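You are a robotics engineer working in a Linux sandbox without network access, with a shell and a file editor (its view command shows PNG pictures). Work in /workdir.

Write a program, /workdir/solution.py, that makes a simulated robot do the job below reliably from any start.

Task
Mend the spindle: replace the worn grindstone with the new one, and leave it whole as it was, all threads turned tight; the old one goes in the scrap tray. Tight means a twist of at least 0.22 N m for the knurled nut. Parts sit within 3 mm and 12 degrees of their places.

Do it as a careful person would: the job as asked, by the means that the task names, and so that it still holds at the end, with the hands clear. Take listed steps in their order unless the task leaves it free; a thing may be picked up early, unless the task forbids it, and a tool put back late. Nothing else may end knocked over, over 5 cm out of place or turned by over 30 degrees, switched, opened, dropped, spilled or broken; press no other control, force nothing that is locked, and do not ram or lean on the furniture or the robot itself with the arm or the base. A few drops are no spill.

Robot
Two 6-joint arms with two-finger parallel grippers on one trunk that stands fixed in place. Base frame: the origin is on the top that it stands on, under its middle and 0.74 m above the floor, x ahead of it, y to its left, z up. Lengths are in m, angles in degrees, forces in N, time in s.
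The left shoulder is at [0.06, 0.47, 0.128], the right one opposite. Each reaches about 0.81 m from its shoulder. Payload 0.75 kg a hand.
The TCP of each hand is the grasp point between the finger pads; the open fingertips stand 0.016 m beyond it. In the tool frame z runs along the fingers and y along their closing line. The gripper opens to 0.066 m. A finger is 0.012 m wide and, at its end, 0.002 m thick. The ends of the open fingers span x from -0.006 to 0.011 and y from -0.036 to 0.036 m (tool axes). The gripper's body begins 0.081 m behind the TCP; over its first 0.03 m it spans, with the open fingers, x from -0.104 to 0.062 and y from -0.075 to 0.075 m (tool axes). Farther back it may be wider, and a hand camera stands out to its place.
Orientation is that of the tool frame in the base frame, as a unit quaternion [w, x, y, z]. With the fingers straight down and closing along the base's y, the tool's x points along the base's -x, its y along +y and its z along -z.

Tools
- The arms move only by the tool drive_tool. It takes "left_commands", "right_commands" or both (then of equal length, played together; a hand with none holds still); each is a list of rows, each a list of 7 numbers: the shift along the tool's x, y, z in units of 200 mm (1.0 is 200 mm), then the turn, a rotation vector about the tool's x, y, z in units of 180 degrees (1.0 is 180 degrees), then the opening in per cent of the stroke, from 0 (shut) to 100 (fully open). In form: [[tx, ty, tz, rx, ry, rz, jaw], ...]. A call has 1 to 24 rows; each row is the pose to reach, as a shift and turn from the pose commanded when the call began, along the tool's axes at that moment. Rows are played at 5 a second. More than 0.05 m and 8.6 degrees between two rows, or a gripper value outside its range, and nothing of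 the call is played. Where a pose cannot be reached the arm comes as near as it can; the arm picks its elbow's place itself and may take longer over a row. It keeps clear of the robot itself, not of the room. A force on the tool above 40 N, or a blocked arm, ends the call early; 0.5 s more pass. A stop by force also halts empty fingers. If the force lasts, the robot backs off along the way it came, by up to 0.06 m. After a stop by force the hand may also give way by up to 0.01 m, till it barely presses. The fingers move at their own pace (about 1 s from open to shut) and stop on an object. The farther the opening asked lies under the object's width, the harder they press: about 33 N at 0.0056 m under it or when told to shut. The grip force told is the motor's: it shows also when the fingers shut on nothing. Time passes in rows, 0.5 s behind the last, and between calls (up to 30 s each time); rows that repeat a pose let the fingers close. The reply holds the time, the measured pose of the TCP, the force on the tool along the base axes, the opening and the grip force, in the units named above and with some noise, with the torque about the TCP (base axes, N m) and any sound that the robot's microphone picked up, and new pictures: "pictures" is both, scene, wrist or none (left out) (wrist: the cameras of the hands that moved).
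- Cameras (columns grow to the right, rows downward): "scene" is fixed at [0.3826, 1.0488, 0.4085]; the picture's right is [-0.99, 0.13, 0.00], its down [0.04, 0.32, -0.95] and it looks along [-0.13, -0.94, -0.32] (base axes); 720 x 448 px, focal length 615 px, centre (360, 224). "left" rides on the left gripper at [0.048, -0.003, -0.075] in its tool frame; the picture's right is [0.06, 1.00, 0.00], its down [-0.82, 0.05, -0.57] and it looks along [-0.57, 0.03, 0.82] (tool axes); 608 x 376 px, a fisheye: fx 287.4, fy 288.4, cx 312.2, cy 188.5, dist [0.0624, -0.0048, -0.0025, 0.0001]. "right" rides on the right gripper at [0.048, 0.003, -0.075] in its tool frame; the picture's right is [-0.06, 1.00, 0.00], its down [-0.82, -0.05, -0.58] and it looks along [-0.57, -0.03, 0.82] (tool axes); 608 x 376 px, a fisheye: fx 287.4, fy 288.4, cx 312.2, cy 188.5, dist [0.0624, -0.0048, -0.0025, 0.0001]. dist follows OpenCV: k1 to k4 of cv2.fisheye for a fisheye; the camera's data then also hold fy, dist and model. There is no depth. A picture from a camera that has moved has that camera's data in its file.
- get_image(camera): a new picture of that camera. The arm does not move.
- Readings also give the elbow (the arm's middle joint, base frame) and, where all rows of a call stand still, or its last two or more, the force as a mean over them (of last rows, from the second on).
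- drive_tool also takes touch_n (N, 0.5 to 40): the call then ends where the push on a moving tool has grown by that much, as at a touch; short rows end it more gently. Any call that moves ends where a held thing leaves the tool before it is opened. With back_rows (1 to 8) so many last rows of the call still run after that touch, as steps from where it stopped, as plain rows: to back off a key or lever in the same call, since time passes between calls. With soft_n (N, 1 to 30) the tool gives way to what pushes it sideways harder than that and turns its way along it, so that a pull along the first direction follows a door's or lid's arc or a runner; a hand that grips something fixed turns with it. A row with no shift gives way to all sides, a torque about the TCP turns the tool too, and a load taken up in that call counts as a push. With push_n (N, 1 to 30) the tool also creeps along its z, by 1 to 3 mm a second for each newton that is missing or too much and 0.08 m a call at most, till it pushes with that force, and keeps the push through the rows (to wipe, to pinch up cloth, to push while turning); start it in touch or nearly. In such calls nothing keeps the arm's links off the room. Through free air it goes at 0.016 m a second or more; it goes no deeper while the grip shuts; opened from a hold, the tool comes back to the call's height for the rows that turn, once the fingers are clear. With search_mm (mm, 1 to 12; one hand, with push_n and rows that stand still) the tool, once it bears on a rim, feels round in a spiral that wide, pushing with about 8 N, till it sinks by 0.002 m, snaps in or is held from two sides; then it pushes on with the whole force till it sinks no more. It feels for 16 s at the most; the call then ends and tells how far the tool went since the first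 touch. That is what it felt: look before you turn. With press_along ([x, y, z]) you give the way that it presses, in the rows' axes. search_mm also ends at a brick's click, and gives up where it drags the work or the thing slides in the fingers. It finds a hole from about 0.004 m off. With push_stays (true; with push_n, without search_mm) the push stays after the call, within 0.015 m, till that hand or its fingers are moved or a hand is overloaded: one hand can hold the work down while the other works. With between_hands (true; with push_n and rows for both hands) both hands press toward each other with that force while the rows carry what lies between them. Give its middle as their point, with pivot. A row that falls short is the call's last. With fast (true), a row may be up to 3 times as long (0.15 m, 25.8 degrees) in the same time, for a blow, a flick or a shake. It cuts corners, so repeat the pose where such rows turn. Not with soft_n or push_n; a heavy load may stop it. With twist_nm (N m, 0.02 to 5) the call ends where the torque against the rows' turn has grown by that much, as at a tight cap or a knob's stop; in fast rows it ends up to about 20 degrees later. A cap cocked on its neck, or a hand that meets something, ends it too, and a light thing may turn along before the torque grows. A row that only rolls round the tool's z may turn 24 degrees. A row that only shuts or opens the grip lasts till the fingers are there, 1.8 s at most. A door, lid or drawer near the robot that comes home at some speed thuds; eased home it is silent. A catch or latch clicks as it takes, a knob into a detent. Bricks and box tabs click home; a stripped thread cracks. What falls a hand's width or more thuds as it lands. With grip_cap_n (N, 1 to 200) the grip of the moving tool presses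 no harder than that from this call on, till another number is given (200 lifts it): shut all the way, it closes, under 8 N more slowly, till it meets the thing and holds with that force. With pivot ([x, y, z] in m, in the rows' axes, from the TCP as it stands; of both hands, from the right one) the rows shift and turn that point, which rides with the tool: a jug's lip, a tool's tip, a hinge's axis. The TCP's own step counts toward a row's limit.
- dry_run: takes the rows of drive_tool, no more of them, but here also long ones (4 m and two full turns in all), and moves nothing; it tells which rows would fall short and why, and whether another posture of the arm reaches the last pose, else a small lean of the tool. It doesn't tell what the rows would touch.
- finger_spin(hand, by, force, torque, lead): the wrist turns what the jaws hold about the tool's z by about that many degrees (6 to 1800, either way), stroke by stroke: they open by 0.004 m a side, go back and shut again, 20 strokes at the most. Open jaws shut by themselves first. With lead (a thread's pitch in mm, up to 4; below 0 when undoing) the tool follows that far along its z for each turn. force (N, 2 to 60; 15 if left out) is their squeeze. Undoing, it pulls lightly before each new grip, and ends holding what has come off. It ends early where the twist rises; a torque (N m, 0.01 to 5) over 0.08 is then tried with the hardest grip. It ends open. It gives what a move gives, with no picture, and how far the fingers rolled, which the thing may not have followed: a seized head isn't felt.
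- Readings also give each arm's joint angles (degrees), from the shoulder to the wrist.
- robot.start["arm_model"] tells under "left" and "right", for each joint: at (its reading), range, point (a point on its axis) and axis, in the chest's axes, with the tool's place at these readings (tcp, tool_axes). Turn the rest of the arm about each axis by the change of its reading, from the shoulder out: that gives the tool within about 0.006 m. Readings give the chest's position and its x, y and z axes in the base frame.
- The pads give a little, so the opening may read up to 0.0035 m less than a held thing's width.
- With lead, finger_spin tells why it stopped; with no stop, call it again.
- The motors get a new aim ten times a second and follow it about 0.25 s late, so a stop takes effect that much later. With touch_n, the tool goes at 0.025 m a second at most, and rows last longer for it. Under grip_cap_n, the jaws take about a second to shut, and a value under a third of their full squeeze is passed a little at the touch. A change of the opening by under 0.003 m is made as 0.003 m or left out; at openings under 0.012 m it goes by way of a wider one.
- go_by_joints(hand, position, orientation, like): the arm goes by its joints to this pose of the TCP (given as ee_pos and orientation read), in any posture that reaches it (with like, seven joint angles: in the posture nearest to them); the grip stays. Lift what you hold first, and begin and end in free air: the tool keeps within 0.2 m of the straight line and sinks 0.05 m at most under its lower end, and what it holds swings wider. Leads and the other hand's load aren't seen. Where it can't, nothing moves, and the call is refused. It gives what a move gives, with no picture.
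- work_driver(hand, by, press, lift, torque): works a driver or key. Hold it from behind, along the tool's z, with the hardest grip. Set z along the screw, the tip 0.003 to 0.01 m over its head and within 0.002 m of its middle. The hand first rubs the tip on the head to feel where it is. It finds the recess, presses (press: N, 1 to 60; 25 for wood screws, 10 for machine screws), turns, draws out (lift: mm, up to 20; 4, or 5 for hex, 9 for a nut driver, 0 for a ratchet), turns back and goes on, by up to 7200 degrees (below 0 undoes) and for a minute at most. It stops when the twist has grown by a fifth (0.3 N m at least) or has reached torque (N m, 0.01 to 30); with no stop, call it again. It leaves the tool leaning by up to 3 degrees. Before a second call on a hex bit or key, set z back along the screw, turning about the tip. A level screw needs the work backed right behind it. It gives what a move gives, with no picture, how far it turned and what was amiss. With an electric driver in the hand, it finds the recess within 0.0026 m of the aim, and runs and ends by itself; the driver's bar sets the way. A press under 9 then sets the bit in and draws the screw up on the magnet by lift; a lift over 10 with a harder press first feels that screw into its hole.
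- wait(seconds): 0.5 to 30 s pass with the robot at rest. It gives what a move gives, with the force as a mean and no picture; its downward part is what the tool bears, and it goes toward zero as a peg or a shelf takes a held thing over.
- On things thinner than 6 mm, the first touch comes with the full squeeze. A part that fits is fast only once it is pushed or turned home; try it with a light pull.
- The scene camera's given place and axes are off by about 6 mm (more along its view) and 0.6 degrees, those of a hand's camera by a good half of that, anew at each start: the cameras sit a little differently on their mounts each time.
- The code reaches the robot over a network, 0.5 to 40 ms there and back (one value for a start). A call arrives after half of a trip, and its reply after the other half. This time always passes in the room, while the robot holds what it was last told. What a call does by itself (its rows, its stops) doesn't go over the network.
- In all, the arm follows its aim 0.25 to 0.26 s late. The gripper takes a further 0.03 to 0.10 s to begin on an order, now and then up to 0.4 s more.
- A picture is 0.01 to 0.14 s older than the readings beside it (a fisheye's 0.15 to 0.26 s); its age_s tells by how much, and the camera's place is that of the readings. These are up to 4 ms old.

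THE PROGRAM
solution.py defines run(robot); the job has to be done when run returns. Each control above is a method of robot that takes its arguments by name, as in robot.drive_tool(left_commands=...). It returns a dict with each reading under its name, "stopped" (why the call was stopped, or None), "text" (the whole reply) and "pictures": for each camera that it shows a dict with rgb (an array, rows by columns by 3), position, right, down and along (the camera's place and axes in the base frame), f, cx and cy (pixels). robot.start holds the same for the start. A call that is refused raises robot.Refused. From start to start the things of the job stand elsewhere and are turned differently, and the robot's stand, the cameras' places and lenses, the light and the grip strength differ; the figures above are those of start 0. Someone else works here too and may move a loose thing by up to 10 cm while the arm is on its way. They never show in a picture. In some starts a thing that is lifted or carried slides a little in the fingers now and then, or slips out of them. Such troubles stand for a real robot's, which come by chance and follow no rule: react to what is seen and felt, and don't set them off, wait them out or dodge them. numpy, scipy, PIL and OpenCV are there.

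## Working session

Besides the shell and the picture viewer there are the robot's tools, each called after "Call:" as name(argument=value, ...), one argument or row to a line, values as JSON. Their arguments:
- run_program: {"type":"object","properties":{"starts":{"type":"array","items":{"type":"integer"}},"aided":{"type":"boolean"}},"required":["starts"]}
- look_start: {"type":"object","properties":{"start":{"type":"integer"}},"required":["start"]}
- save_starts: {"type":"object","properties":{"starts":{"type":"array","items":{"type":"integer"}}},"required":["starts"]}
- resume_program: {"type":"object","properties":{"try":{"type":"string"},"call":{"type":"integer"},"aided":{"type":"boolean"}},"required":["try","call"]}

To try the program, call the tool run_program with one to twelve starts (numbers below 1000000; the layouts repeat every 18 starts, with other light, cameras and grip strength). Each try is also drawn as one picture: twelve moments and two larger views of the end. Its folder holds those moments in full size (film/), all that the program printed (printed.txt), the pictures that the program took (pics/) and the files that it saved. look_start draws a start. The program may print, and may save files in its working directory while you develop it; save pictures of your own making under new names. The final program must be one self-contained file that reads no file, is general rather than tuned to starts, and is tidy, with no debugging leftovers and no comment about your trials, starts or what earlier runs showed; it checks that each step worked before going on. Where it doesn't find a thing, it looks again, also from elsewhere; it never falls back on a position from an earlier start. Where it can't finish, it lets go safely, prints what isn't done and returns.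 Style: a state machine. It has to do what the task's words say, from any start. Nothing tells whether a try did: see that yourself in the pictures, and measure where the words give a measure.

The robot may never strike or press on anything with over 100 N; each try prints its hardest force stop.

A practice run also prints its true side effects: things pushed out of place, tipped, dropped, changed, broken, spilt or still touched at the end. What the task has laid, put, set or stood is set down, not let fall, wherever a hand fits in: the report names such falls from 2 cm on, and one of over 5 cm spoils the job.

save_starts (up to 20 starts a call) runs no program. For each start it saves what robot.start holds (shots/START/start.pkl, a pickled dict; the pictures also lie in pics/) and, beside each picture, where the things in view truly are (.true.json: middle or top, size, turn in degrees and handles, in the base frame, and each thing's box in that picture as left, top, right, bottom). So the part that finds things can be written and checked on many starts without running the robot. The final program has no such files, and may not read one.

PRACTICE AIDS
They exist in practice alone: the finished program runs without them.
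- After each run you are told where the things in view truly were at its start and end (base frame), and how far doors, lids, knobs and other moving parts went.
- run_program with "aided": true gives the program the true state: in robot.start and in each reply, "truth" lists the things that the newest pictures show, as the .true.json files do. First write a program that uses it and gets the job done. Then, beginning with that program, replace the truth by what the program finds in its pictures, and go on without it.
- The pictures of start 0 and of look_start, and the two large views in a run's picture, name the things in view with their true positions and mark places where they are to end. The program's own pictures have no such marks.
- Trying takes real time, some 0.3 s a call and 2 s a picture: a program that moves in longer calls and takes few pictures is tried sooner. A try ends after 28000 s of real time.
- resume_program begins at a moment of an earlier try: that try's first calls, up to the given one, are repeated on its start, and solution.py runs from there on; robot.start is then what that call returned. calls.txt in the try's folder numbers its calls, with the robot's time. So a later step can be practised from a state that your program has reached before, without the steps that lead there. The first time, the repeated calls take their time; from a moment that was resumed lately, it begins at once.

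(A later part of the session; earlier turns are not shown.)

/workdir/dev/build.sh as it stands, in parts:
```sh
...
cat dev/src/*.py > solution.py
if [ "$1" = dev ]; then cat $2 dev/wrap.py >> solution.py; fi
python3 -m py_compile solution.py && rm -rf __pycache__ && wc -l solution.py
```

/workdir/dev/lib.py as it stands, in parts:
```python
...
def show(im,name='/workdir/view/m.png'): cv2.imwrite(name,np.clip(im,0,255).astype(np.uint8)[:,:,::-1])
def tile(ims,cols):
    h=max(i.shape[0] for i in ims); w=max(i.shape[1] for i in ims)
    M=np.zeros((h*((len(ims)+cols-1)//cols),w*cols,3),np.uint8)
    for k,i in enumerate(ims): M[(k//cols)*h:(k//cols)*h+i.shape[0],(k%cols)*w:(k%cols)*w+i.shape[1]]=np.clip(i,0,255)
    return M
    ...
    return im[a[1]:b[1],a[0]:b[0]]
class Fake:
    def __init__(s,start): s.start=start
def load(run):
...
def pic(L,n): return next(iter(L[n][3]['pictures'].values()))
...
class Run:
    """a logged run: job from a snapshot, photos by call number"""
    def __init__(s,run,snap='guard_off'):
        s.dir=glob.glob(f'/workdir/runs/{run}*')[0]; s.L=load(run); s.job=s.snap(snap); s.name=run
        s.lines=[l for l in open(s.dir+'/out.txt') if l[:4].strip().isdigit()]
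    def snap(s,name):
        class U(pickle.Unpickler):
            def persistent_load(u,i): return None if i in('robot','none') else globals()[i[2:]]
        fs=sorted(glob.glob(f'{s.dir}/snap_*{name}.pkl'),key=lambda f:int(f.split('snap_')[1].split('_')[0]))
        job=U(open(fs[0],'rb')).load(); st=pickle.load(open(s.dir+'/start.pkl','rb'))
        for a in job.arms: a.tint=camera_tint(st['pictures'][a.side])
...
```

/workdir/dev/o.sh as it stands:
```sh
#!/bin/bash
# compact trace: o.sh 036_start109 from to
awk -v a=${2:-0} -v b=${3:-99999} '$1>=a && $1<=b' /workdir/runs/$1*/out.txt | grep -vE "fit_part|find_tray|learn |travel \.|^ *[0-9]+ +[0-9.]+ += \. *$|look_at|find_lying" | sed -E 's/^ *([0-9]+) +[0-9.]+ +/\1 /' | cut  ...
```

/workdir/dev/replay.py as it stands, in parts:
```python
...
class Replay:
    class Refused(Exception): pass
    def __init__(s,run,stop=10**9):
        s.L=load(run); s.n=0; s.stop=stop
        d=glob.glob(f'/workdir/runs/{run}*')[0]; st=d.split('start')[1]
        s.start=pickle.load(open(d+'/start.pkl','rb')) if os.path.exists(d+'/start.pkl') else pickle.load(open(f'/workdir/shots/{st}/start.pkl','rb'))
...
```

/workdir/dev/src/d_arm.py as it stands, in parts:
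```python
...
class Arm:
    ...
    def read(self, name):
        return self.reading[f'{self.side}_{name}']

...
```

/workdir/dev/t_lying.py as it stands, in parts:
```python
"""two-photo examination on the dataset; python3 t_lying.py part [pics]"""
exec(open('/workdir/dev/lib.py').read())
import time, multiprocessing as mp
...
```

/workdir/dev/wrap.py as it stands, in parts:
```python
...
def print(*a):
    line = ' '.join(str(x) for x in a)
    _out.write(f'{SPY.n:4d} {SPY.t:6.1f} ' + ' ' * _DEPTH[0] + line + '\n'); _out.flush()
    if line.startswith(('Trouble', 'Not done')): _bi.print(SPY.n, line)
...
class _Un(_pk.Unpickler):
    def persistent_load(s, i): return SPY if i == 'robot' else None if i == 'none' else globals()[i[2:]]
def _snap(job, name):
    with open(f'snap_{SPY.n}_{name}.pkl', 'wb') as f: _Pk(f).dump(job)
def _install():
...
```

```bash
cd /workdir && sed -n 1,400p dev/src/f_job.py
```

```text
# ---------------------------------------------------------------------------------------- job

PITCH = 0.00175
THREAD_LENGTH = 0.01            # how far above its seat the nut leaves the thread
TIGHT, FIRM = 0.3, 0.35         # N m as read: what is enough, and what is aimed for
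SNAP_FORCE = 35.0               # the hardest press on the guard, N
SETBACKS = 6                    # so often a state may fail
ROUNDS = 6                      # so often a part may be taken up within one step
SURVEY = (([0.38, 0.37, 0.32], -15, 0), ([0.27, 0.25, 0.32], -20, 0), ([0.2, 0.2, 0.36], 35, 30),
          ([0.15, 0.2, 0.32], -15, 18), ([0.2, 0.3, 0.32], -70, 12))    # left TCP, yaw and lean
SIGHTS = np.array([[-0.04, 0, 0.18], [-0.055, 0, 0.24], [-0.065, 0, 0.28]])     # in the tool frame
AROUND = np.r_[np.zeros((1, 3)), circle(1, 0, 5)[:, :3]]    # a point, and five about it
SIGHTS_PAST_LOAD = np.array([[-0.01, side * 0.15, z] for side in (-1, 1) for z in (0.17, 0.22)])


class State(Enum):
    SURVEY = 'find the spindle, the tray and the new stone'
    GAUGE = 'measure where they stand'
    GUARD_OFF = 'take off the guard'
    NUT_OFF = 'unscrew the nut'
    FLANGE_OFF = 'take off the flange'
    WORN_OUT = 'put the worn stone in the scrap tray'
    NEW_IN = 'fit the new stone'
    FLANGE_ON = 'fit the flange'
    NUT_ON = 'start the nut on its thread'
    NUT_DOWN = 'run the nut down'
    NUT_TIGHT = 'tighten the nut'
    GUARD_ON = 'fit the guard'
    CHECK = 'check that all is in place'
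    DONE = 'done'


def cheapest(costs):
    """Index of the least of an array of costs."""
    if not np.isfinite(costs).any():
        raise Setback('no pose within reach is clear of the things around')
    return np.unravel_index(np.argmin(costs), np.shape(costs))


class Job:
    """The state machine.  Each state is a method, which may name a state to go back to."""

    def __init__(self, robot):
        self.troubles = (Setback, robot.Refused, ValueError, cv2.error)     # a fit may break down
        self.arms = [Arm(robot, 'left'), Arm(robot, 'right')]
        self.parts = spindle_parts()
        self.worn, self.flange, self.nut, self.guard, self.new = self.parts
        self.room = Room(self.arms, self.parts)
        self.worker = self.arms[0]      # the arm that is nearer to the spindle
        self.gauged = []                # the arms whose joint offsets have been learnt
        self.views = []                 # (arm, photo) of the survey
        self.stroke = (0, 0)            # the yaws between which the hand turns the nut
        self.nut_lean = 0
        self.twist = 0                  # the most that the seated nut has taken
        self.setbacks = dict.fromkeys(State, 0)
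        self.state = State.SURVEY

    def run(self):
        order = list(State)
        while self.state is not State.DONE and self.setbacks[self.state] < SETBACKS:
            state = self.state
            try:
                self.state = getattr(self, state.name.lower())() or order[order.index(state) + 1]
            except self.troubles as trouble:
                print(f'Trouble while trying to {state.value}: {trouble}')
                self.attempt(self.recover)
            self.setbacks[state] += order.index(self.state) <= order.index(state)
        if self.state is not State.DONE:
            print('Not done:', '; '.join(s.value for s in order[order.index(self.state):-1]))
        self.leave()

    def attempt(self, action, *arguments):
        try:
            action(*arguments)
        except self.troubles as trouble:
            print(f'Trouble: {trouble}')

    def recover(self):
        """Note what has been dropped, and free the hands that carry nothing."""
        for arm in self.arms:
            if arm.load:
                arm.set_fingers(0)
                if not arm.grips(arm.load):
                    part, arm.load = arm.load, None
                    part.place, part.tumble = 'lost', None
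                    part.foot = arm.load_pose()[:3, 3] * [1, 1, 0]
            if not arm.load and arm.opening < FULL_OPENING:
                arm.set_fingers(FULL_OPENING)

    def leave(self):
        """Set down whatever is held, and take both hands out of the way."""
        self.attempt(self.recover)
        for arm in self.arms:
            if arm.load:
                self.attempt(self.park, arm, 'table')
            if arm.load:
                self.attempt(arm.lower, raised(arm.pose(), -arm.load_pose()[2, 3] - 0.01))
                self.attempt(self.let_go, arm, 'table')
        for arm in self.arms:
            self.attempt(self.retire, arm)

    # ------------------------------------------------------------------------------- states

    def survey(self):
        self.views = []
        shift = 0.02 * (self.setbacks[State.SURVEY] + self.setbacks[State.GAUGE])
        for arm in self.arms:
            pictures = []
            for (x, y, z), yaw, lean in SURVEY:
                point = [x + shift, (y + shift * np.sin(130 * shift)) * arm.sign, z]
                self.go(arm, hand_pose(point, (yaw + 300 * shift) * arm.sign, lean))
                pictures.append(arm.picture())
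            arm.fit_mount(pictures)
            self.views += [(arm, arm.photo_of(picture)) for picture in pictures]
        for part, height in ((self.guard, PLATE_TOP), (self.new, 0)):
            guesses = [guess for _, photo in self.views for guess in part_guesses(
                photo, part, photo.pose[:3, 3] * [1, 1, 0] + [0.05, 0, height], 0.4, 1)]
            scores, feet = [score for score, _ in guesses], [pose[:3, 3] for _, pose in guesses]
            if max(scores, default=0) < 0.2:
                raise Setback(f'the {part.name} was not seen')
            support = [np.dot(scores, distance(feet, foot) < 0.04) for foot in feet]
            part.foot = feet[np.argmax(np.add(support, scores))]
        self.new.place = 'table'
        self.place_tray([photo for _, photo in self.views], [0.3, 0], 0.55)

    def gauge(self):
        room, guard = self.room, self.guard
        self.worker = min(self.arms, key=lambda arm: distance(arm.shoulder, guard.foot))
        helper = next(arm for arm in self.arms if arm is not self.worker)
        calibration, looks = Calibration(self.arms, guard), []
        for arm, slant in ((helper, 25), (self.worker, 30), (self.worker, 12)):
            point, side = guard.foot + 0.05 * UP, 70 * self.setbacks[State.GAUGE] + arm.sign * 110
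            if arm is helper and self.look_costs(arm, point, slant, side)[1].min() > 5:
                continue
            photo = self.look_at(arm, point, slant, side)
            if calibration.learn(arm, photo, guard.foot):
                guard.foot = calibration.spindle()[:3, 3] + PLATE_TOP * UP
                looks = looks or [v for v in self.views if calibration.learn(*v, guard.foot)]
                looks.append((arm, photo))
            elif arm is self.worker:
                print('The spindle does not show clearly')
                return State.SURVEY if self.setbacks[State.GAUGE] % 2 else State.GAUGE
        self.gauged = list(calibration.last_joints)
        axis, yaw = calibration.spindle()[:3, 3], heading(calibration.spindle()[:3, 0])
        fits = sum(guard_fit(arm.place_photo(photo), guard, axis + PLATE_TOP * UP, [yaw, yaw + 180])
                   for arm, photo in looks)
        guard.yaw = wrapped(yaw + 180 * np.argmax(fits))
        room.spindle = upright(axis, guard.yaw)
        for part in room.stack():
            part.foot = room.seat(part)
        photos = [arm.place_photo(photo) for arm, photo in self.views + looks[-1:]
                  if arm in self.gauged]
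        self.place_tray(photos, room.tray[:2, 3], 0.09)
        known = [block.hull(0.012) for block in room.blocks()]
        room.place_leaflet(find_leaflet(photos, axis, known))
        points = grid(np.arange(0, 0.6, 0.005), span(0.5, 0.005))
        bare = blur(bare_table(photos, axis, points), 4) > 0.96
        room.spots = points[::4, ::4][bare[::4, ::4]]
        self.choose_stroke()

    def guard_off(self):
        self.take_off(self.guard)

    def nut_off(self):
        nut = self.nut
        self.seek_lost()
        if nut.place == 'spindle':
            self.unscrew()
        self.take_off(nut)

    def flange_off(self):
        self.take_off(self.flange)

    def worn_out(self):
        if self.worn.place != 'tray':
            self.let_go(self.bring(self.worn, 'tray'), 'tray')
        self.check_tray()

    def new_in(self):
        self.put_on(self.new)

    def flange_on(self):
        self.put_on(self.flange)

    def nut_on(self):
        arm, nut = self.worker, self.nut
        self.seek_lost()
        if nut.place == 'spindle':
            self.grip_nut(self.stroke[1])
        else:
            self.bring(nut, 'spindle')
            nut.foot = arm.load_pose()[:3, 3]
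        self.roll_nut(max(self.stroke[0] - self.stroke[1], -200), twist_nm=0.2)
        if arm.comes_up(10):
            arm.load, nut.place = nut, 'hand'
            arm.move(0.02, pace=0.01)
            raise Setback('the nut has not caught the thread')
        arm.load, nut.place = None, 'spindle'

    def nut_down(self):
        for _ in range(self.most_strokes()):
            near_seat = self.nut_rise() < 0.0015 + PITCH * (self.stroke[1] - self.stroke[0]) / 360
            pace = ROW_TURN if near_seat else self.nut_pace()
            if self.turn_nut(*self.stroke[::-1], turn=pace, twist_nm=0.2):
                if self.nut_rise() < 0.003:
                    return State.NUT_TIGHT
                break
        print('The nut does not come to its seat, and is taken off for a new start')
        self.unscrew()
        return State.NUT_ON

    def nut_tight(self):
        arm, nut, tries = self.worker, self.nut, self.setbacks[State.NUT_TIGHT]
        self.grip_nut(self.stroke[1] - 10 * tries)      # the pads hold better on some knurls
        twist = arm.wring(FIRM)
        arm.set_fingers(nut.opening)
        self.twist = max(self.twist, twist) if twist > SNUG else 0
        if not self.twist:
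            return State.NUT_DOWN
        if self.twist < (FIRM if tries < SETBACKS - 2 else TIGHT):
            raise Setback(f'the nut took only {self.twist:.2f} N m')
        arm.move(nut.bite + 0.025, pace=0.012)

    def guard_on(self):
        self.put_on(self.guard)

    def check(self):
        guard, spindle = self.guard, self.room.spindle
        self.face_guard()
        turned = abs(wrapped(guard.yaw - heading(spindle[:3, 0])))
        if distance(guard.foot, spindle[:3, 3]) > 0.006 or turned > 9 or guard.tumbled:
            print('The guard does not sit in its place')
            self.take(guard, 'spindle')
            return State.GUARD_ON

    # ------------------------------------------------------------------------------ looking

    def go(self, arm, pose):
        for other in self.arms:
            if other is not arm:
                self.retire(other)
        self.room.travel(arm, pose)

    def retire(self, arm):
        if np.linalg.norm((arm.pose() - arm.rest_pose)[:3, 3]) > 0.07:
            self.room.travel(arm, arm.rest_pose)

    def look_costs(self, arm, point, slant=0, side=None):
        """Tool poses that show a point, best from `slant` degrees toward the heading `side`."""
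        sights = SIGHTS_PAST_LOAD if arm.load else SIGHTS
        poses = hand_pose(point, YAWS, np.c_[np.arange(-30, 41, 10)], sights[:, None, None])
        eye = (poses @ arm.mount)[..., :3, 3] - point
        askew = np.degrees(np.arctan2(distance(eye, [0, 0]), eye[..., 2])) - slant
        costs = self.room.cost(arm, poses) + (askew / 20) ** 2 + 2 * np.linalg.norm(eye, axis=-1)
        costs += angle_between(poses, arm.pose()) / 200
        sight = point + np.multiply.outer(np.linspace(0.15, 0.7, 6), eye)
        costs += 2 * (self.room.gaps(sight).min(axis=0) < 0.01)
        if side is not None:
            costs += (wrapped(heading(eye) - side) / 50) ** 2
        return poses, costs

    def viewer(self, point):
        """The arm that best sees a point."""
        return min(self.arms, key=lambda arm: self.look_costs(arm, point)[1].min()
                   + distance(arm.pose()[:3, 3], point))

    def look_at(self, arm, point, slant=0, side=None):
        """Take a photo of a point, with the given arm or else with the one that sees it best."""
        arm = arm or self.viewer(point)
        if not arm.load and arm.opening < FULL_OPENING:
            arm.set_fingers(FULL_OPENING)
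        poses, costs = self.look_costs(arm, point, slant, side)
        self.go(arm, poses[cheapest(costs)])
        return self.check_hold(arm, arm.load) if arm.load else arm.photo()

    def spot(self, photo, part, near, reach):
        """Look for a part in a photo, and note where it stands.  Returns whether it is there."""
        others = [other.foot for other in self.parts
                  if other is not part and other.place in ('table', 'tray')]
        for score, pose in part_guesses(photo, part, near, reach):
            if score > part.faintest and all(distance(pose[:3, 3], foot) > 0.02 for foot in others):
                pose, quality = fit_part(photo, part, pose, spread(0.1, [0.002, 0.002, 0.003]))
                if quality > 0.52:
                    part.foot = pose[:3, 3]
                    return True
        return False

    def track(self, photo, part):
        """Measure anew where a part is that cannot be far off.  Returns whether it is there."""
        if part.tumbled:
            cov = spread([1.5, 1.5, 0.1], 0.004)
            pose, quality, _ = fit_lying([photo], part, part.pose, cov, search=20)
            if quality > 0.42:
                part.tumble, part.foot = pose, pose[:3, 3]
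            return quality > 0.42
        pose, quality = fit_part(photo, part, part.pose, spread(0.1, 0.002), search=12)
        if quality > 0.3:
            part.foot = pose[:3, 3]
        return quality > 0.3

    def seek_lost(self):
        for part in self.parts:
            if part.place == 'lost':
                self.seek(part)

    def seek(self, part):
        """Find a part that is not where it was: look there, then farther and farther around."""
        last, seat = part.middle * [1, 1, 0], self.room.seat(part)
        if distance(last, seat) < 0.09 and (part.colour or not part.tried):
            part.place = 'spindle'
            part.put(upright(seat + THREAD_LENGTH * UP * (part is self.nut), part.yaw))
            if self.track(self.look_at(self.worker, part.foot + part.height * UP, 15), part):
                return
        part.place, examined = 'lost', []
        rings = [circle(r, 0, count)[:, :3] for r, count in ((0, 1), (0.15, 5), (0.3, 9))]
        for point in last + np.vstack(rings):
            if min(self.look_costs(arm, point)[1].min() for arm in self.arms) > 12:
                continue
            photo = self.without_others(self.look_at(None, point), part)
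            for pose, quality, _ in find_lying([photo], part, point, 0.2)[:12]:
                middle = apply(pose, [part.height / 2 * UP])[0]
                if quality > 0.5 and all(distance(middle, other) > 0.02 for other in examined):
                    examined.append(middle)
                    if self.examine(part, middle):
                        return
        part.foot, part.tumble, part.tried = last, None, ()
        raise Setback(f'the {part.name} is not to be seen')

    def without_others(self, photo, part):
        """Mask the parts in a photo that might be taken for the one that is sought."""
        for other in self.parts:
            if other is not part and other.place not in ('hand', 'lost') and part.flat:
                mask_part(photo, other, other.pose)
        return photo

    def examine(self, part, point):
        """Learn from two sides how a part lies near a point.  Returns whether it is there."""
        axis = self.room.spindle[:3, 3]
        arm, side = self.viewer(point), heading(point - axis)
        if self.look_costs(arm, point)[1].min() > 12:
            return False
        photos = [self.without_others(self.look_at(arm, point, 28, side + turn), part)
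                  for turn in (-60, 60)]
        levels = (0, part.seat) if distance(point, axis) < 0.07 else (0,)
        fits = [fit for z in levels for fit in find_lying(photos, part, np.r_[point[:2], z], 0.05)]
        if not fits:
            return False
        pose, quality, proof = max(fits, key=lambda fit: fit[2])
        leaflet = self.room.leaflet     # its drawings are like the parts, the tray like the nut
        doubtful = part is self.nut or (leaflet and leaflet.gap(*pose[:3, 3]) < 0.01)
        if quality < (0.73 if doubtful else 0.58) or proof < 50:
            return False
        part.put(max(pose, part.grounded(pose), key=lambda each: each[2, 3]))
        threaded = not part.tumbled and distance(part.foot, axis) < 0.012
        part.place = 'spindle' if threaded else 'table'
        return True

    def place_tray(self, photos, near, reach):
        pose, share = max((find_tray(photo, near, reach) for photo in photos), key=lambda f: f[1])
        if share < 0.5:
            raise Setback('the tray was not seen')
        self.room.tray = pose

    def face_guard(self):
        """Look at the guard's open side, to learn where it stands and how it is turned."""
        guard, yaws, clearest = self.guard, np.arange(-180, 180), 0
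        for turn in (50, -50, 130, -130, 0):
            if guard.tumbled or clearest > 4:
                break
            photo = self.look_at(None, guard.foot + 0.05 * UP, 32, guard.yaw - 90 + turn)
            if not self.spot(photo, guard, guard.foot, 0.12):
                self.seek(guard)
                clearest = 0
                continue
            fits = guard_fit(photo, guard, guard.foot, yaws)
            best = np.argmax(fits)
            clarity = fits[best] - fits[abs(wrapped(yaws - yaws[best])) > 15].max()
            if clarity > max(clearest, 1.5):
                clearest, guard.yaw = clarity, yaws[best]
        if not (guard.tumbled or clearest):
            raise Setback('the open side of the guard does not show')

    def check_hold(self, arm, part):
        """Measure how a part sits between the fingers.  Returns the photo, the part masked."""
        photo, pose, quality = arm.photo(), arm.load_pose(), 1
        if part.tumbled:
            swings = tipped(np.zeros(3), 0, [0] if part.flat else span(72, 8))
            fits = [fit_lying([photo], part, guess, spread([3, 3, 0.1], 0.003))
                    for guess in arm.pose() @ swings @ arm.hold]
            seen, clarity, _ = max(fits, key=lambda fit: fit[2])
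            pose = seen if clarity > 0.55 else pose
        else:
            pose, quality = fit_part(photo, part, pose, spread(0.1, 0.003), search=14)
            seen, better = fit_part(photo, part, pose, spread([4, 4, 0.1], 0.003), search=8)
            glaring = better > quality + 0.1 and angle_between(seen, pose) > 8
            if glaring or (part in (self.guard, self.new) and better > quality - 0.03):
                pose, quality = seen, better
        if quality < 0.3 or not arm.grips(part):
```

```bash
cd /workdir && sed -n 401,770p dev/src/f_job.py
```

```text
            raise Setback(f'the {part.name} does not sit well in the hand')
        arm.hold = inverse(arm.pose()) @ pose
        mask_part(photo, part, pose)
        return photo

    def check_tray(self):
        """See that the worn stone lies in the tray."""
        room, worn = self.room, self.worn
        photo = self.look_at(None, worn.foot)
        if not self.spot(photo, worn, worn.foot, 0.12):
            self.seek(worn)
            photo = self.look_at(None, worn.foot)
        mask_part(photo, worn, worn.pose)
        self.place_tray([photo], room.tray[:2, 3], 0.15)
        inside = abs(inverse(room.tray) @ worn.pose)[:2, 3] < TRAY_HALF - worn.radius + 0.008
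        worn.place = 'tray' if inside.all() and not worn.tumbled else 'table'
        if worn.place != 'tray':
            raise Setback('the worn stone does not lie in the tray')

    # ----------------------------------------------------------------------------- planning

    def grip_costs(self, arm, part, foot):
        """The cost of each grip on a part at a place, indexed [lean, yaw]."""
        return self.room.handling_cost(arm, part, part.grip(foot, YAWS, np.c_[LEANS]), foot)

    def fitting_costs(self, arm, part, poses):
        """The cost of tool poses for fitting a part.

        The arm's errors cancel where it goes on from the stance in which its seat was seen."""
        costs = self.room.handling_cost(arm, part, poses, self.room.seat(part))
        possible = np.isfinite(costs) & (arm is self.worker)
        return np.where(possible, (angle_between(poses, part.stance) / 4.5) ** 2, np.inf)

    def onward_costs(self, arm, part, goal):
        """For each grip on a part as it stands, the cost of reaching its goal with that grip."""
        costs = np.zeros((len(LEANS), len(YAWS)))
        if goal == 'tray':
            costs = self.grip_costs(arm, part, self.room.tray[:3, 3] + TRAY_FLOOR * UP)
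        elif goal == 'spindle':
            turn = heading(part.home[:3, 0]) - part.yaw if part is self.guard else 0
            poses = part.grip(self.room.seat(part), YAWS + turn, np.c_[LEANS])
            costs = self.fitting_costs(arm, part, poses)
        return costs if part is self.guard else np.tile(costs.min(axis=1)[:, None], len(YAWS))

    def choose_stroke(self):
        """Decide at which lean, and between which yaws, the hand is to turn the nut."""
        costs, steps = self.grip_costs(self.worker, self.nut, self.nut.foot), np.arange(5, 29)
        strokes = [np.mean([np.roll(costs, -k, axis=1) for k in range(n + 1)], axis=0) + 20 / n
                   for n in steps]
        length, lean, yaw = cheapest(np.array(strokes))
        self.stroke, self.nut_lean = (YAWS[yaw], YAWS[yaw] + 10 * steps[length]), LEANS[lean]

    def choose_grip(self, part, goal):
        """The arm and the tool pose with which to take a part."""
        arms, uses = ([self.worker], 2) if part.place == 'spindle' else (self.arms, 1)
        if not part.tumbled:
            grips = part.grip(part.foot, YAWS, np.c_[LEANS])
            costs = [np.minimum(self.onward_costs(arm, part, goal), part.relay_cost)
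                     + uses * self.grip_costs(arm, part, part.foot) for arm in arms]
        else:
            grips = part.tumbled_grips()
            costs = [self.room.righting_cost(arm, part, grips) for arm in arms]
        failed = sum(angle_between(grips, grip) < 25 for grip in part.tried)
        arm, lean, yaw = cheapest(np.array(costs) + 1.5 * failed ** 2)
        return arms[arm], grips[lean, yaw]

    def spot_costs(self, part):
        """How ill each spot of bare table suits a part, for what stands near it."""
        room, spots = self.room, self.room.spots
        gaps = room.gaps(spots) - part.radius
        costs = np.where(gaps > 0.012, 100 * np.maximum(0.025 - gaps, 0), np.inf)
        costs += 4 * distance(spots, room.spindle[:3, 3])
        costs += 20 * (np.linalg.norm(spots - part.foot, axis=1) < 0.04)
        for other in self.parts:
            if other is not part and other.place != 'lost':
                wanted = 0.18 if self.guard in (part, other) else 0.1
                costs += 15 * np.maximum(wanted - distance(spots, other.foot), 0)
        wanted = 0.1 + 0.7 * part.height
        return costs + 15 * np.maximum(wanted - distance(spots, room.tray[:3, 3]), 0)

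    def retaking_cost(self, part, spot, onward, limit):
        """The cost of taking a part on from a spot or just beside it, as far as `limit`."""
        worst = 0
        for shift in 0.006 * AROUND:
            if worst < limit:
                cost = min((self.grip_costs(arm, part, spot + shift).min(axis=1) + later).min()
                           for arm, later in onward.items() if np.isfinite(later).any())
                worst = np.clip(cost, worst, worst + 10) if shift.any() else cost
        return worst

    def choose_spot(self, arm, goal):
        """The pose in which to park the load, so that it can be taken on to its goal."""
        room, part = self.room, arm.load
        onward = {each: self.onward_costs(each, part, goal).min(axis=1) for each in self.arms}
        stance, costs = upright(np.zeros(3), part.yaw), self.spot_costs(part)
        if part.tumbled:
            stances, stance_costs = releases(part, arm.hold)
            stance = stances[cheapest(stance_costs)]
        least, best, unavoidable = np.inf, None, min(map(min, onward.values())) + 1
        for k in np.argsort(costs):
            if costs[k] + unavoidable >= least:
                break
            poses = upright(room.spots[k], YAWS) @ stance
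            tools = poses @ inverse(arm.hold)
            here = room.handling_cost(arm, part, tools, room.spots[k]) + costs[k]
            here += angle_between(tools, arm.pose()) / 300
            if here.min() < least:
                here += self.retaking_cost(part, room.spots[k], onward, least - here.min())
            if here.min() < least:
                least, best = here.min(), poses[np.argmin(here)]
        if best is None:
            raise Setback(f'there is no place to set the {part.name} down')
        return best

    # ----------------------------------------------------------------------------- handling

    def take_off(self, part):
        """Lift a part off the spindle and leave it standing on the table."""
        for _ in range(ROUNDS):
            self.seek_lost()
            aside = distance(part.foot, self.room.seat(part)) > 0.08 + part.radius
            if part.place == 'table' and aside and not part.tumbled:
                return
            self.park(self.take(part, 'table'), 'spindle')
        raise Setback(f'the {part.name} does not stay standing')

    def put_on(self, part):
        """Fit a part to the spindle, and see that it has stayed there."""
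        self.seek_lost()
        if part.place != 'spindle' or part is self.guard:
            arm = self.bring(part, 'spindle')
            self.let_go(arm, 'spindle')
            if self.track(arm.photo(), part):
                return
        self.seek(part)
        if part.place != 'spindle':
            raise Setback(f'the {part.name} has not stayed on the spindle')

    def take(self, part, goal):
        """Get a part into a hand, wherever it is.  Returns the arm that has it."""
        for _ in range(ROUNDS):
            if part.place == 'hand':
                return next(arm for arm in self.arms if arm.load is part)
            self.seek_lost()
            if part is self.guard and part.home is not None:
                self.face_guard()
            try:
                arm, grip = self.choose_grip(part, goal)
            except Setback:
                if part is self.guard or distance(part.middle, self.guard.middle) > 0.2:
                    raise
                self.park(self.take(self.guard, 'table'), 'spindle')
                continue
            part.tried += (grip,)
            if self.take_hold(arm, part, grip):
                self.note_home(arm, self.new if part is self.worn else part)
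                rise = CLEAR_HEIGHT - part.foot[2] if part.place == 'spindle' else 0.03
                arm.load, part.place, part.tried = part, 'hand', ()
                arm.move(rise + part.height * part.tumbled, pace=0.012)
                if part.tumbled:
                    self.check_hold(arm, part)
        raise Setback(f'the {part.name} keeps getting away')

    def note_home(self, arm, part):
        """Remember where the thing in the hand sits, as the place that a part is to go to."""
        if part.home is None:
            part.home, part.stance = arm.load_pose(), arm.pose()

    def take_hold(self, arm, part, grip):
        """Close the fingers on a part.  Returns False if it turns out to lie elsewhere."""
        lying = part.tumbled
        if part is not self.guard and not lying:
            part.yaw = heading(-grip[:3, 0])
        start, in_part = part.foot, inverse(part.pose) @ grip
        if lying:
            arm.set_fingers(FULL_OPENING)
        self.go(arm, part.approach(grip))
        for reach in (0.12, 0.03, 0.03, 0.03):
            before, photo = part.foot, arm.photo()
            loose = part.place != 'spindle' and not lying
            if not (loose and self.spot(photo, part, before, reach) or self.track(photo, part)):
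                part.place = 'lost'
            grip = part.pose @ in_part
            if (part.place == 'lost' or distance(part.foot, start) > 0.025
                    or arm.leeway(arm.joints_for(grip)) < 0.5):
                return False
            if reach < 0.1 and distance(part.foot, before) < 0.0015:
                break
            arm.opening = FULL_OPENING if lying else part.opening
            arm.settle(part.over(grip))
        if not any(not arm.lower(grip, push) or arm.height() - grip[2, 3] < 0.0025
                   for push in (5, 7)):
            raise Setback(f'the fingers do not get round the {part.name}')
        arm.set_fingers(0)
        if not arm.grips(part):
            part.place = 'lost'
            return False
        arm.hold = inverse(arm.pose()) @ part.pose
        self.check_hold(arm, part)
        return True

    def bring(self, part, goal):
        """Carry a part till it bears on its goal.  Returns the arm, which still holds it."""
        for _ in range(ROUNDS):
            arm = self.take(part, goal)
            if not part.tumbled:
                if self.fit_on(arm) if goal == 'spindle' else self.lay_in_tray(arm):
                    return arm
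                part.relays += 1
            self.park(arm, goal)
            if part.relays > 1:
                part.place = 'lost'
        raise Setback(f'no hand gets the {part.name} to the {goal}')

    def fit_on(self, arm):
        """Lower the load onto the spindle.  Returns False if it needs another grip for that."""
        part = arm.load
        turns = [0] if part is self.guard else np.arange(-180, 180, 3)
        homes = part.home @ upright(np.zeros(3), turns)
        costs = self.fitting_costs(arm, part, homes @ inverse(arm.hold))
        if costs.min() > part.relay_cost + 1:
            return False
        home = homes[cheapest(costs)]
        for shift in 0.0018 * AROUND:
            self.go(arm, raised(home, CLEAR_HEIGHT - part.seat) @ inverse(arm.hold))
            self.check_hold(arm, part)
            if self.slide_on(arm, upright(shift) @ home @ inverse(arm.hold)):
                return True
            arm.move(CLEAR_HEIGHT - arm.load_pose()[2, 3], pace=0.012)
        return False

    def slide_on(self, arm, seated):
        """Take the load down the shaft to the tool pose `seated`.  Returns if it got there."""
        part = arm.load
        arm.settle(raised(seated, SHAFT_TOP - part.seat + (0.008 if part is self.guard else 0.005)))
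        end = raised(seated, THREAD_LENGTH if part is self.nut else 0)
        for push in (5, 7, 7, 7):
            if not arm.lower(raised(end, -0.012), push):
                return False
            if arm.height() - end[2, 3] < 0.004:
                return part is not self.guard or arm.press(end, SNAP_FORCE) or not arm.comes_up(10)
            if push > 5:
                if part is self.guard or not arm.feel_for_hole():
                    return False
                end[:2, 3] = arm.pose()[:2, 3]
        return False

    def lay_in_tray(self, arm):
        """Lower the load into the tray.  Returns False if it needs another grip for that."""
        room = self.room
        for _ in range(5):
            foot = room.tray[:3, 3] + TRAY_FLOOR * UP
            poses = upright(foot, YAWS)
            costs = room.handling_cost(arm, arm.load, poses @ inverse(arm.hold), foot)
            if costs.min() > arm.load.relay_cost + 1:
                return False
            pose = poses[cheapest(costs)]
            seen, share = find_tray(self.hover(arm, pose), foot, 0.12)
            if share < 0.25:
                self.place_tray([self.look_at(arm, foot)], foot, 0.2)
            elif distance(seen[:3, 3], foot) > 0.012:
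                room.tray = seen
            else:
                self.set_down(arm, pose)
                return True
        raise Setback('the tray is not under the hand')

    def park(self, arm, goal):
        part = arm.load
        for _ in range(3):
            pose, hold = self.choose_spot(arm, goal), arm.hold
            self.hover(arm, pose)
            if angle_between(hold, arm.hold) < 8:
                break
        self.set_down(arm, pose)
        if part is self.flange and part.topple < tilt_of(pose) < 120:
            arm.drag(-pose[:3, 2])
        self.let_go(arm, 'table')

    def hover(self, arm, pose):
        """Bring the load just over a pose.  Returns a photo from there."""
        self.go(arm, raised(pose, 0.028) @ inverse(arm.hold))
        return self.check_hold(arm, arm.load)

    def set_down(self, arm, pose):
        """Lower the load till it stands."""
        standing = pose @ inverse(arm.hold)
        if not any(arm.lower(raised(standing, -0.018), push)
                   and arm.height() - standing[2, 3] < 0.011 for push in (5, 7)):
            arm.load.foot = pose[:3, 3]
            raise Setback(f'the {arm.load.name} does not come to stand')

    def let_go(self, arm, place):
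        part, place = arm.load, 'lost' if arm.load.tumbled else place
        part.put(arm.load_pose())
        arm.set_fingers(min(max(part.opening, arm.read('width') + 0.01), FULL_OPENING))
        arm.load, part.place, part.tumble = None, place, None
        arm.move(part.bite + 0.025, pace=0.012)

    # ------------------------------------------------------------------------------ the nut

    def most_strokes(self):
        return int(1.6 * 360 * THREAD_LENGTH / PITCH / (self.stroke[1] - self.stroke[0]))

    def nut_pace(self):
        return max(ROW_TURN, 18 - abs(self.nut_lean))

    def hand_yaw(self):
        middle = np.mean(self.stroke)
        return middle + wrapped(heading(-self.worker.pose()[:3, 0]) - middle)

    def nut_rise(self):
        return self.nut.foot[2] - self.nut.home[2, 3]

    def grip_nut(self, yaw):
        """Bring the open fingers round the nut at a yaw, centre them and close them."""
        arm, nut = self.worker, self.nut
        around = nut.grip(nut.foot, self.hand_yaw(), self.nut_lean)
        if np.linalg.norm((arm.pose() - around)[:3, 3]) > 0.008:
            found = self.take_hold(arm, nut, nut.grip(nut.foot, yaw, self.nut_lean))
        else:
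            arm.set_fingers(nut.opening)
            arm.move(0, yaw - self.hand_yaw(), nut.foot, turn=self.nut_pace(), rest=1)
            found = self.track(arm.photo(), nut)
            grip = nut.grip(nut.foot, yaw, self.nut_lean)
            for _ in range(3):
                if np.linalg.norm((arm.pose() - grip)[:3, 3]) > 0.0014:
                    arm.steer(grip)
            arm.set_fingers(0)
            arm.hold = inverse(arm.pose()) @ upright(nut.foot, yaw)
        if not found or not arm.grips(nut):
            nut.place = 'spindle'
            raise Setback('the fingers have not closed on the nut')

    def roll_nut(self, degrees, **options):
        """Turn the gripped nut along its thread.  Returns whether the twist ended the turn."""
        arm, start = self.worker, self.hand_yaw()
        options.setdefault('turn', self.nut_pace())
        stopped = arm.move(PITCH * degrees / 360, degrees, self.nut.foot, **options)
        self.nut.foot = self.nut.foot + PITCH * (self.hand_yaw() - start) / 360 * UP
        return stopped

    def turn_nut(self, start, end, **options):
        self.grip_nut(start)
        return self.roll_nut(end - start, **options)

    def unscrew(self):
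        """Turn the nut till it comes off, and lift it."""
        arm, nut = self.worker, self.nut
        if nut.home is None:
            self.grip_nut(self.stroke[1])
            self.note_home(arm, nut)
        for _ in range(self.most_strokes()):
            self.turn_nut(*self.stroke)
            if self.nut_rise() > 0.7 * THREAD_LENGTH and arm.comes_up(12):
                arm.load, nut.place = nut, 'hand'
                arm.move(0.02, pace=0.01)
                return
        raise Setback('the nut does not come off')


def run(robot):
    Job(robot).run()
```

```bash
cd /workdir && cat dev/ed.py && python3 - <<'E'
import re
p='dev/lib.py'; s=open(p).read()
s=s.replace("class Fake:\n    def __init__(s,start): s.start=start","class Refused(Exception): pass\nclass Fake:\n    Refused=Refused\n    def __init__(s,start): s.start=start")
s=s.replace("            def persistent_load(u,i): return None if i in('robot','none') else globals()[i[2:]]\n","            def persistent_load(u,i): return None if i in('robot','none') else globals()[i[2:]]\n            def find_class(u,m,n): return Refused if n.endswith('Refused') else super().find_class(m,n)\n")
open(p,'w').write(s)
p='dev/wrap.py'; s=open(p).read()
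s=s.replace("    def persistent_load(s, i): return SPY if i == 'robot' else None if i == 'none' else globals()[i[2:]]\n","    def persistent_load(s, i): return SPY if i == 'robot' else None if i == 'none' else globals()[i[2:]]\n    def find_class(s, m, n): return SPY.Refused if n.endswith('Refused') else super().find_class(m, n)\n")
open(p,'w').write(s)
E
grep -n "class Fake" -A6 dev/t_cal.py dev/t_plan.py | head -40; dev/o.sh 044_start174 0 9999 170 | grep -n "Trouble\|Not done\|put\|examine" | tail -30
```

```text
import glob
def sub(key, old, new, count=1):
    path=glob.glob(f'/workdir/dev/src/{key}_*.py')[0] if len(key)==1 else f'/workdir/dev/{key}'
    s=open(path).read(); assert old in s, (path, old[:70]); open(path,'w').write(s.replace(old,new,count))
def between(key, a, b, new):
    path=glob.glob(f'/workdir/dev/src/{key}_*.py')[0]
    s=open(path).read(); i=s.index(a); j=s.index(b,i); open(path,'w').write(s[:i]+new+s[j:])
dev/t_cal.py:3:class Fake:
dev/t_cal.py-4-    def __init__(s,start): s.start=pickle.load(open(f'/workdir/shots/{start}/start.pkl','rb'))
dev/t_cal.py-5-def survey(s,run,verbose=True):
dev/t_cal.py-6-    P=logpics(run); T={}
dev/t_cal.py-7-    for d,last,r in P.values():
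dev/t_cal.py-8-        for t in r.get('truth',[]):
dev/t_cal.py-9-            if 'centre' in t: T[t['name']]=t
21:55 put guard (241.4,360.0,0.8)@-134 = None tilt 0 to 137 mid (241.4,360.0,68.3) true (240.0,358.0,68.0) tilt 1
59:163 put nut (219.7,39.8,3.1)@10 = None tilt 0 to -72 mid (219.7,39.8,10.1) true (214.0,37.0,7.0) tilt 0
77:190 put flange (380.8,298.8,4.7)@-120 = None tilt 0 to 155 mid (380.8,298.8,11.7) true (379.0,294.0,7.0) tilt 0
94:211 Trouble while trying to put the worn stone in the scrap tray: injected drop
100:216 examine worn stone (402.2,284.6,18.8)
101:220 put worn stone (397.7,288.4,12.7)@0 = None tilt 22 to -23 mid (402.1,286.5,24.2) true (400.0,283.0,23.0) tilt 23
118:254 put worn stone (358.9,499.8,3.8)@10 = None tilt 10 to -7 mid (358.9,499.8,16.3) true (362.0,496.0,14.0) tilt 3
122:259 examine worn stone (361.3,499.8,15.1)
123:263 put worn stone (360.3,498.5,0.6)@-91 = None tilt 1 to 115 mid (360.3,498.5,13.1) true (361.0,496.0,13.0) tilt 0
140:293 put worn stone (453.1,404.0,8.8)@-10 = None tilt 0 to 154 mid (453.1,404.0,21.3) true (453.0,399.0,17.0) tilt 0
164:349 put new stone (250.3,179.6,64.2)@-60 = None tilt 0 to 116 mid (250.3,179.6,76.7) true (247.0,176.0,74.0) tilt 0
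187:380 put flange (250.0,180.8,89.9)@-60 = None tilt 0 to 102 mid (250.0,180.8,96.9) true (247.0,177.0,93.0) tilt 0
205:399 Trouble while trying to start the nut on its thread: injected drop
209:401 put nut (249.7,180.2,110.0)@-80 = None tilt 0 to 0 mid (249.7,180.2,117.0) true (323.0,40.0,17.0) tilt 82
211:406 examine nut (334.8,41.7,21.5)
212:411 put nut (322.9,41.7,21.7)@14 = None tilt 81 to 17 mid (329.5,43.6,22.7) true (323.0,40.0,17.0) tilt 82
216:411 Trouble while trying to start the nut on its thread: no pose within reach is clear of the things around
221:411 Trouble while trying to start the nut on its thread: no pose within reach is clear of the things around
226:411 Trouble while trying to start the nut on its thread: no pose within reach is clear of the things around
231:411 Trouble while trying to start the nut on its thread: no pose within reach is clear of the things around
236:411 Trouble while trying to start the nut on its thread: no pose within reach is clear of the things around
238:411 Not done: start the nut on its thread; run the nut down; tighten the nut; fit the guard; check that all is in place
```

```bash
cd /workdir && sed -i '3a\    Refused=Refused' dev/t_cal.py && sed -n 1,6p dev/t_cal.py && python3 - <<'E'
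import sys; sys.path.insert(0,'/workdir/dev')
from lib import *
ims=[]
for run,ns in (('044_start174',(407,410)),):
    R=Run(run)
    for n in range(404,412):
        if R.L[n][0]=='get_image': ims.append(pic(R.L,n)['rgb'])
for run in ('044_start178','044_start179','044_start181'):
    R=Run(run)
    ns=[n for n in R.L if R.L[n][0]=='get_image']
    print(run,ns[-6:])
    for n in ns[-2:]: ims.append(pic(R.L,n)['rgb'])
show(tile(ims,3)[::1,::1])
E
```

```text
from lib import *
import time
class Fake:
    Refused=Refused
    def __init__(s,start): s.start=pickle.load(open(f'/workdir/shots/{start}/start.pkl','rb'))
def survey(s,run,verbose=True):
044_start178 [840, 843, 845, 847, 849, 851]
044_start179 [94, 96, 98, 100, 102, 104]
044_start181 [402, 404, 406, 408, 411, 414]
```

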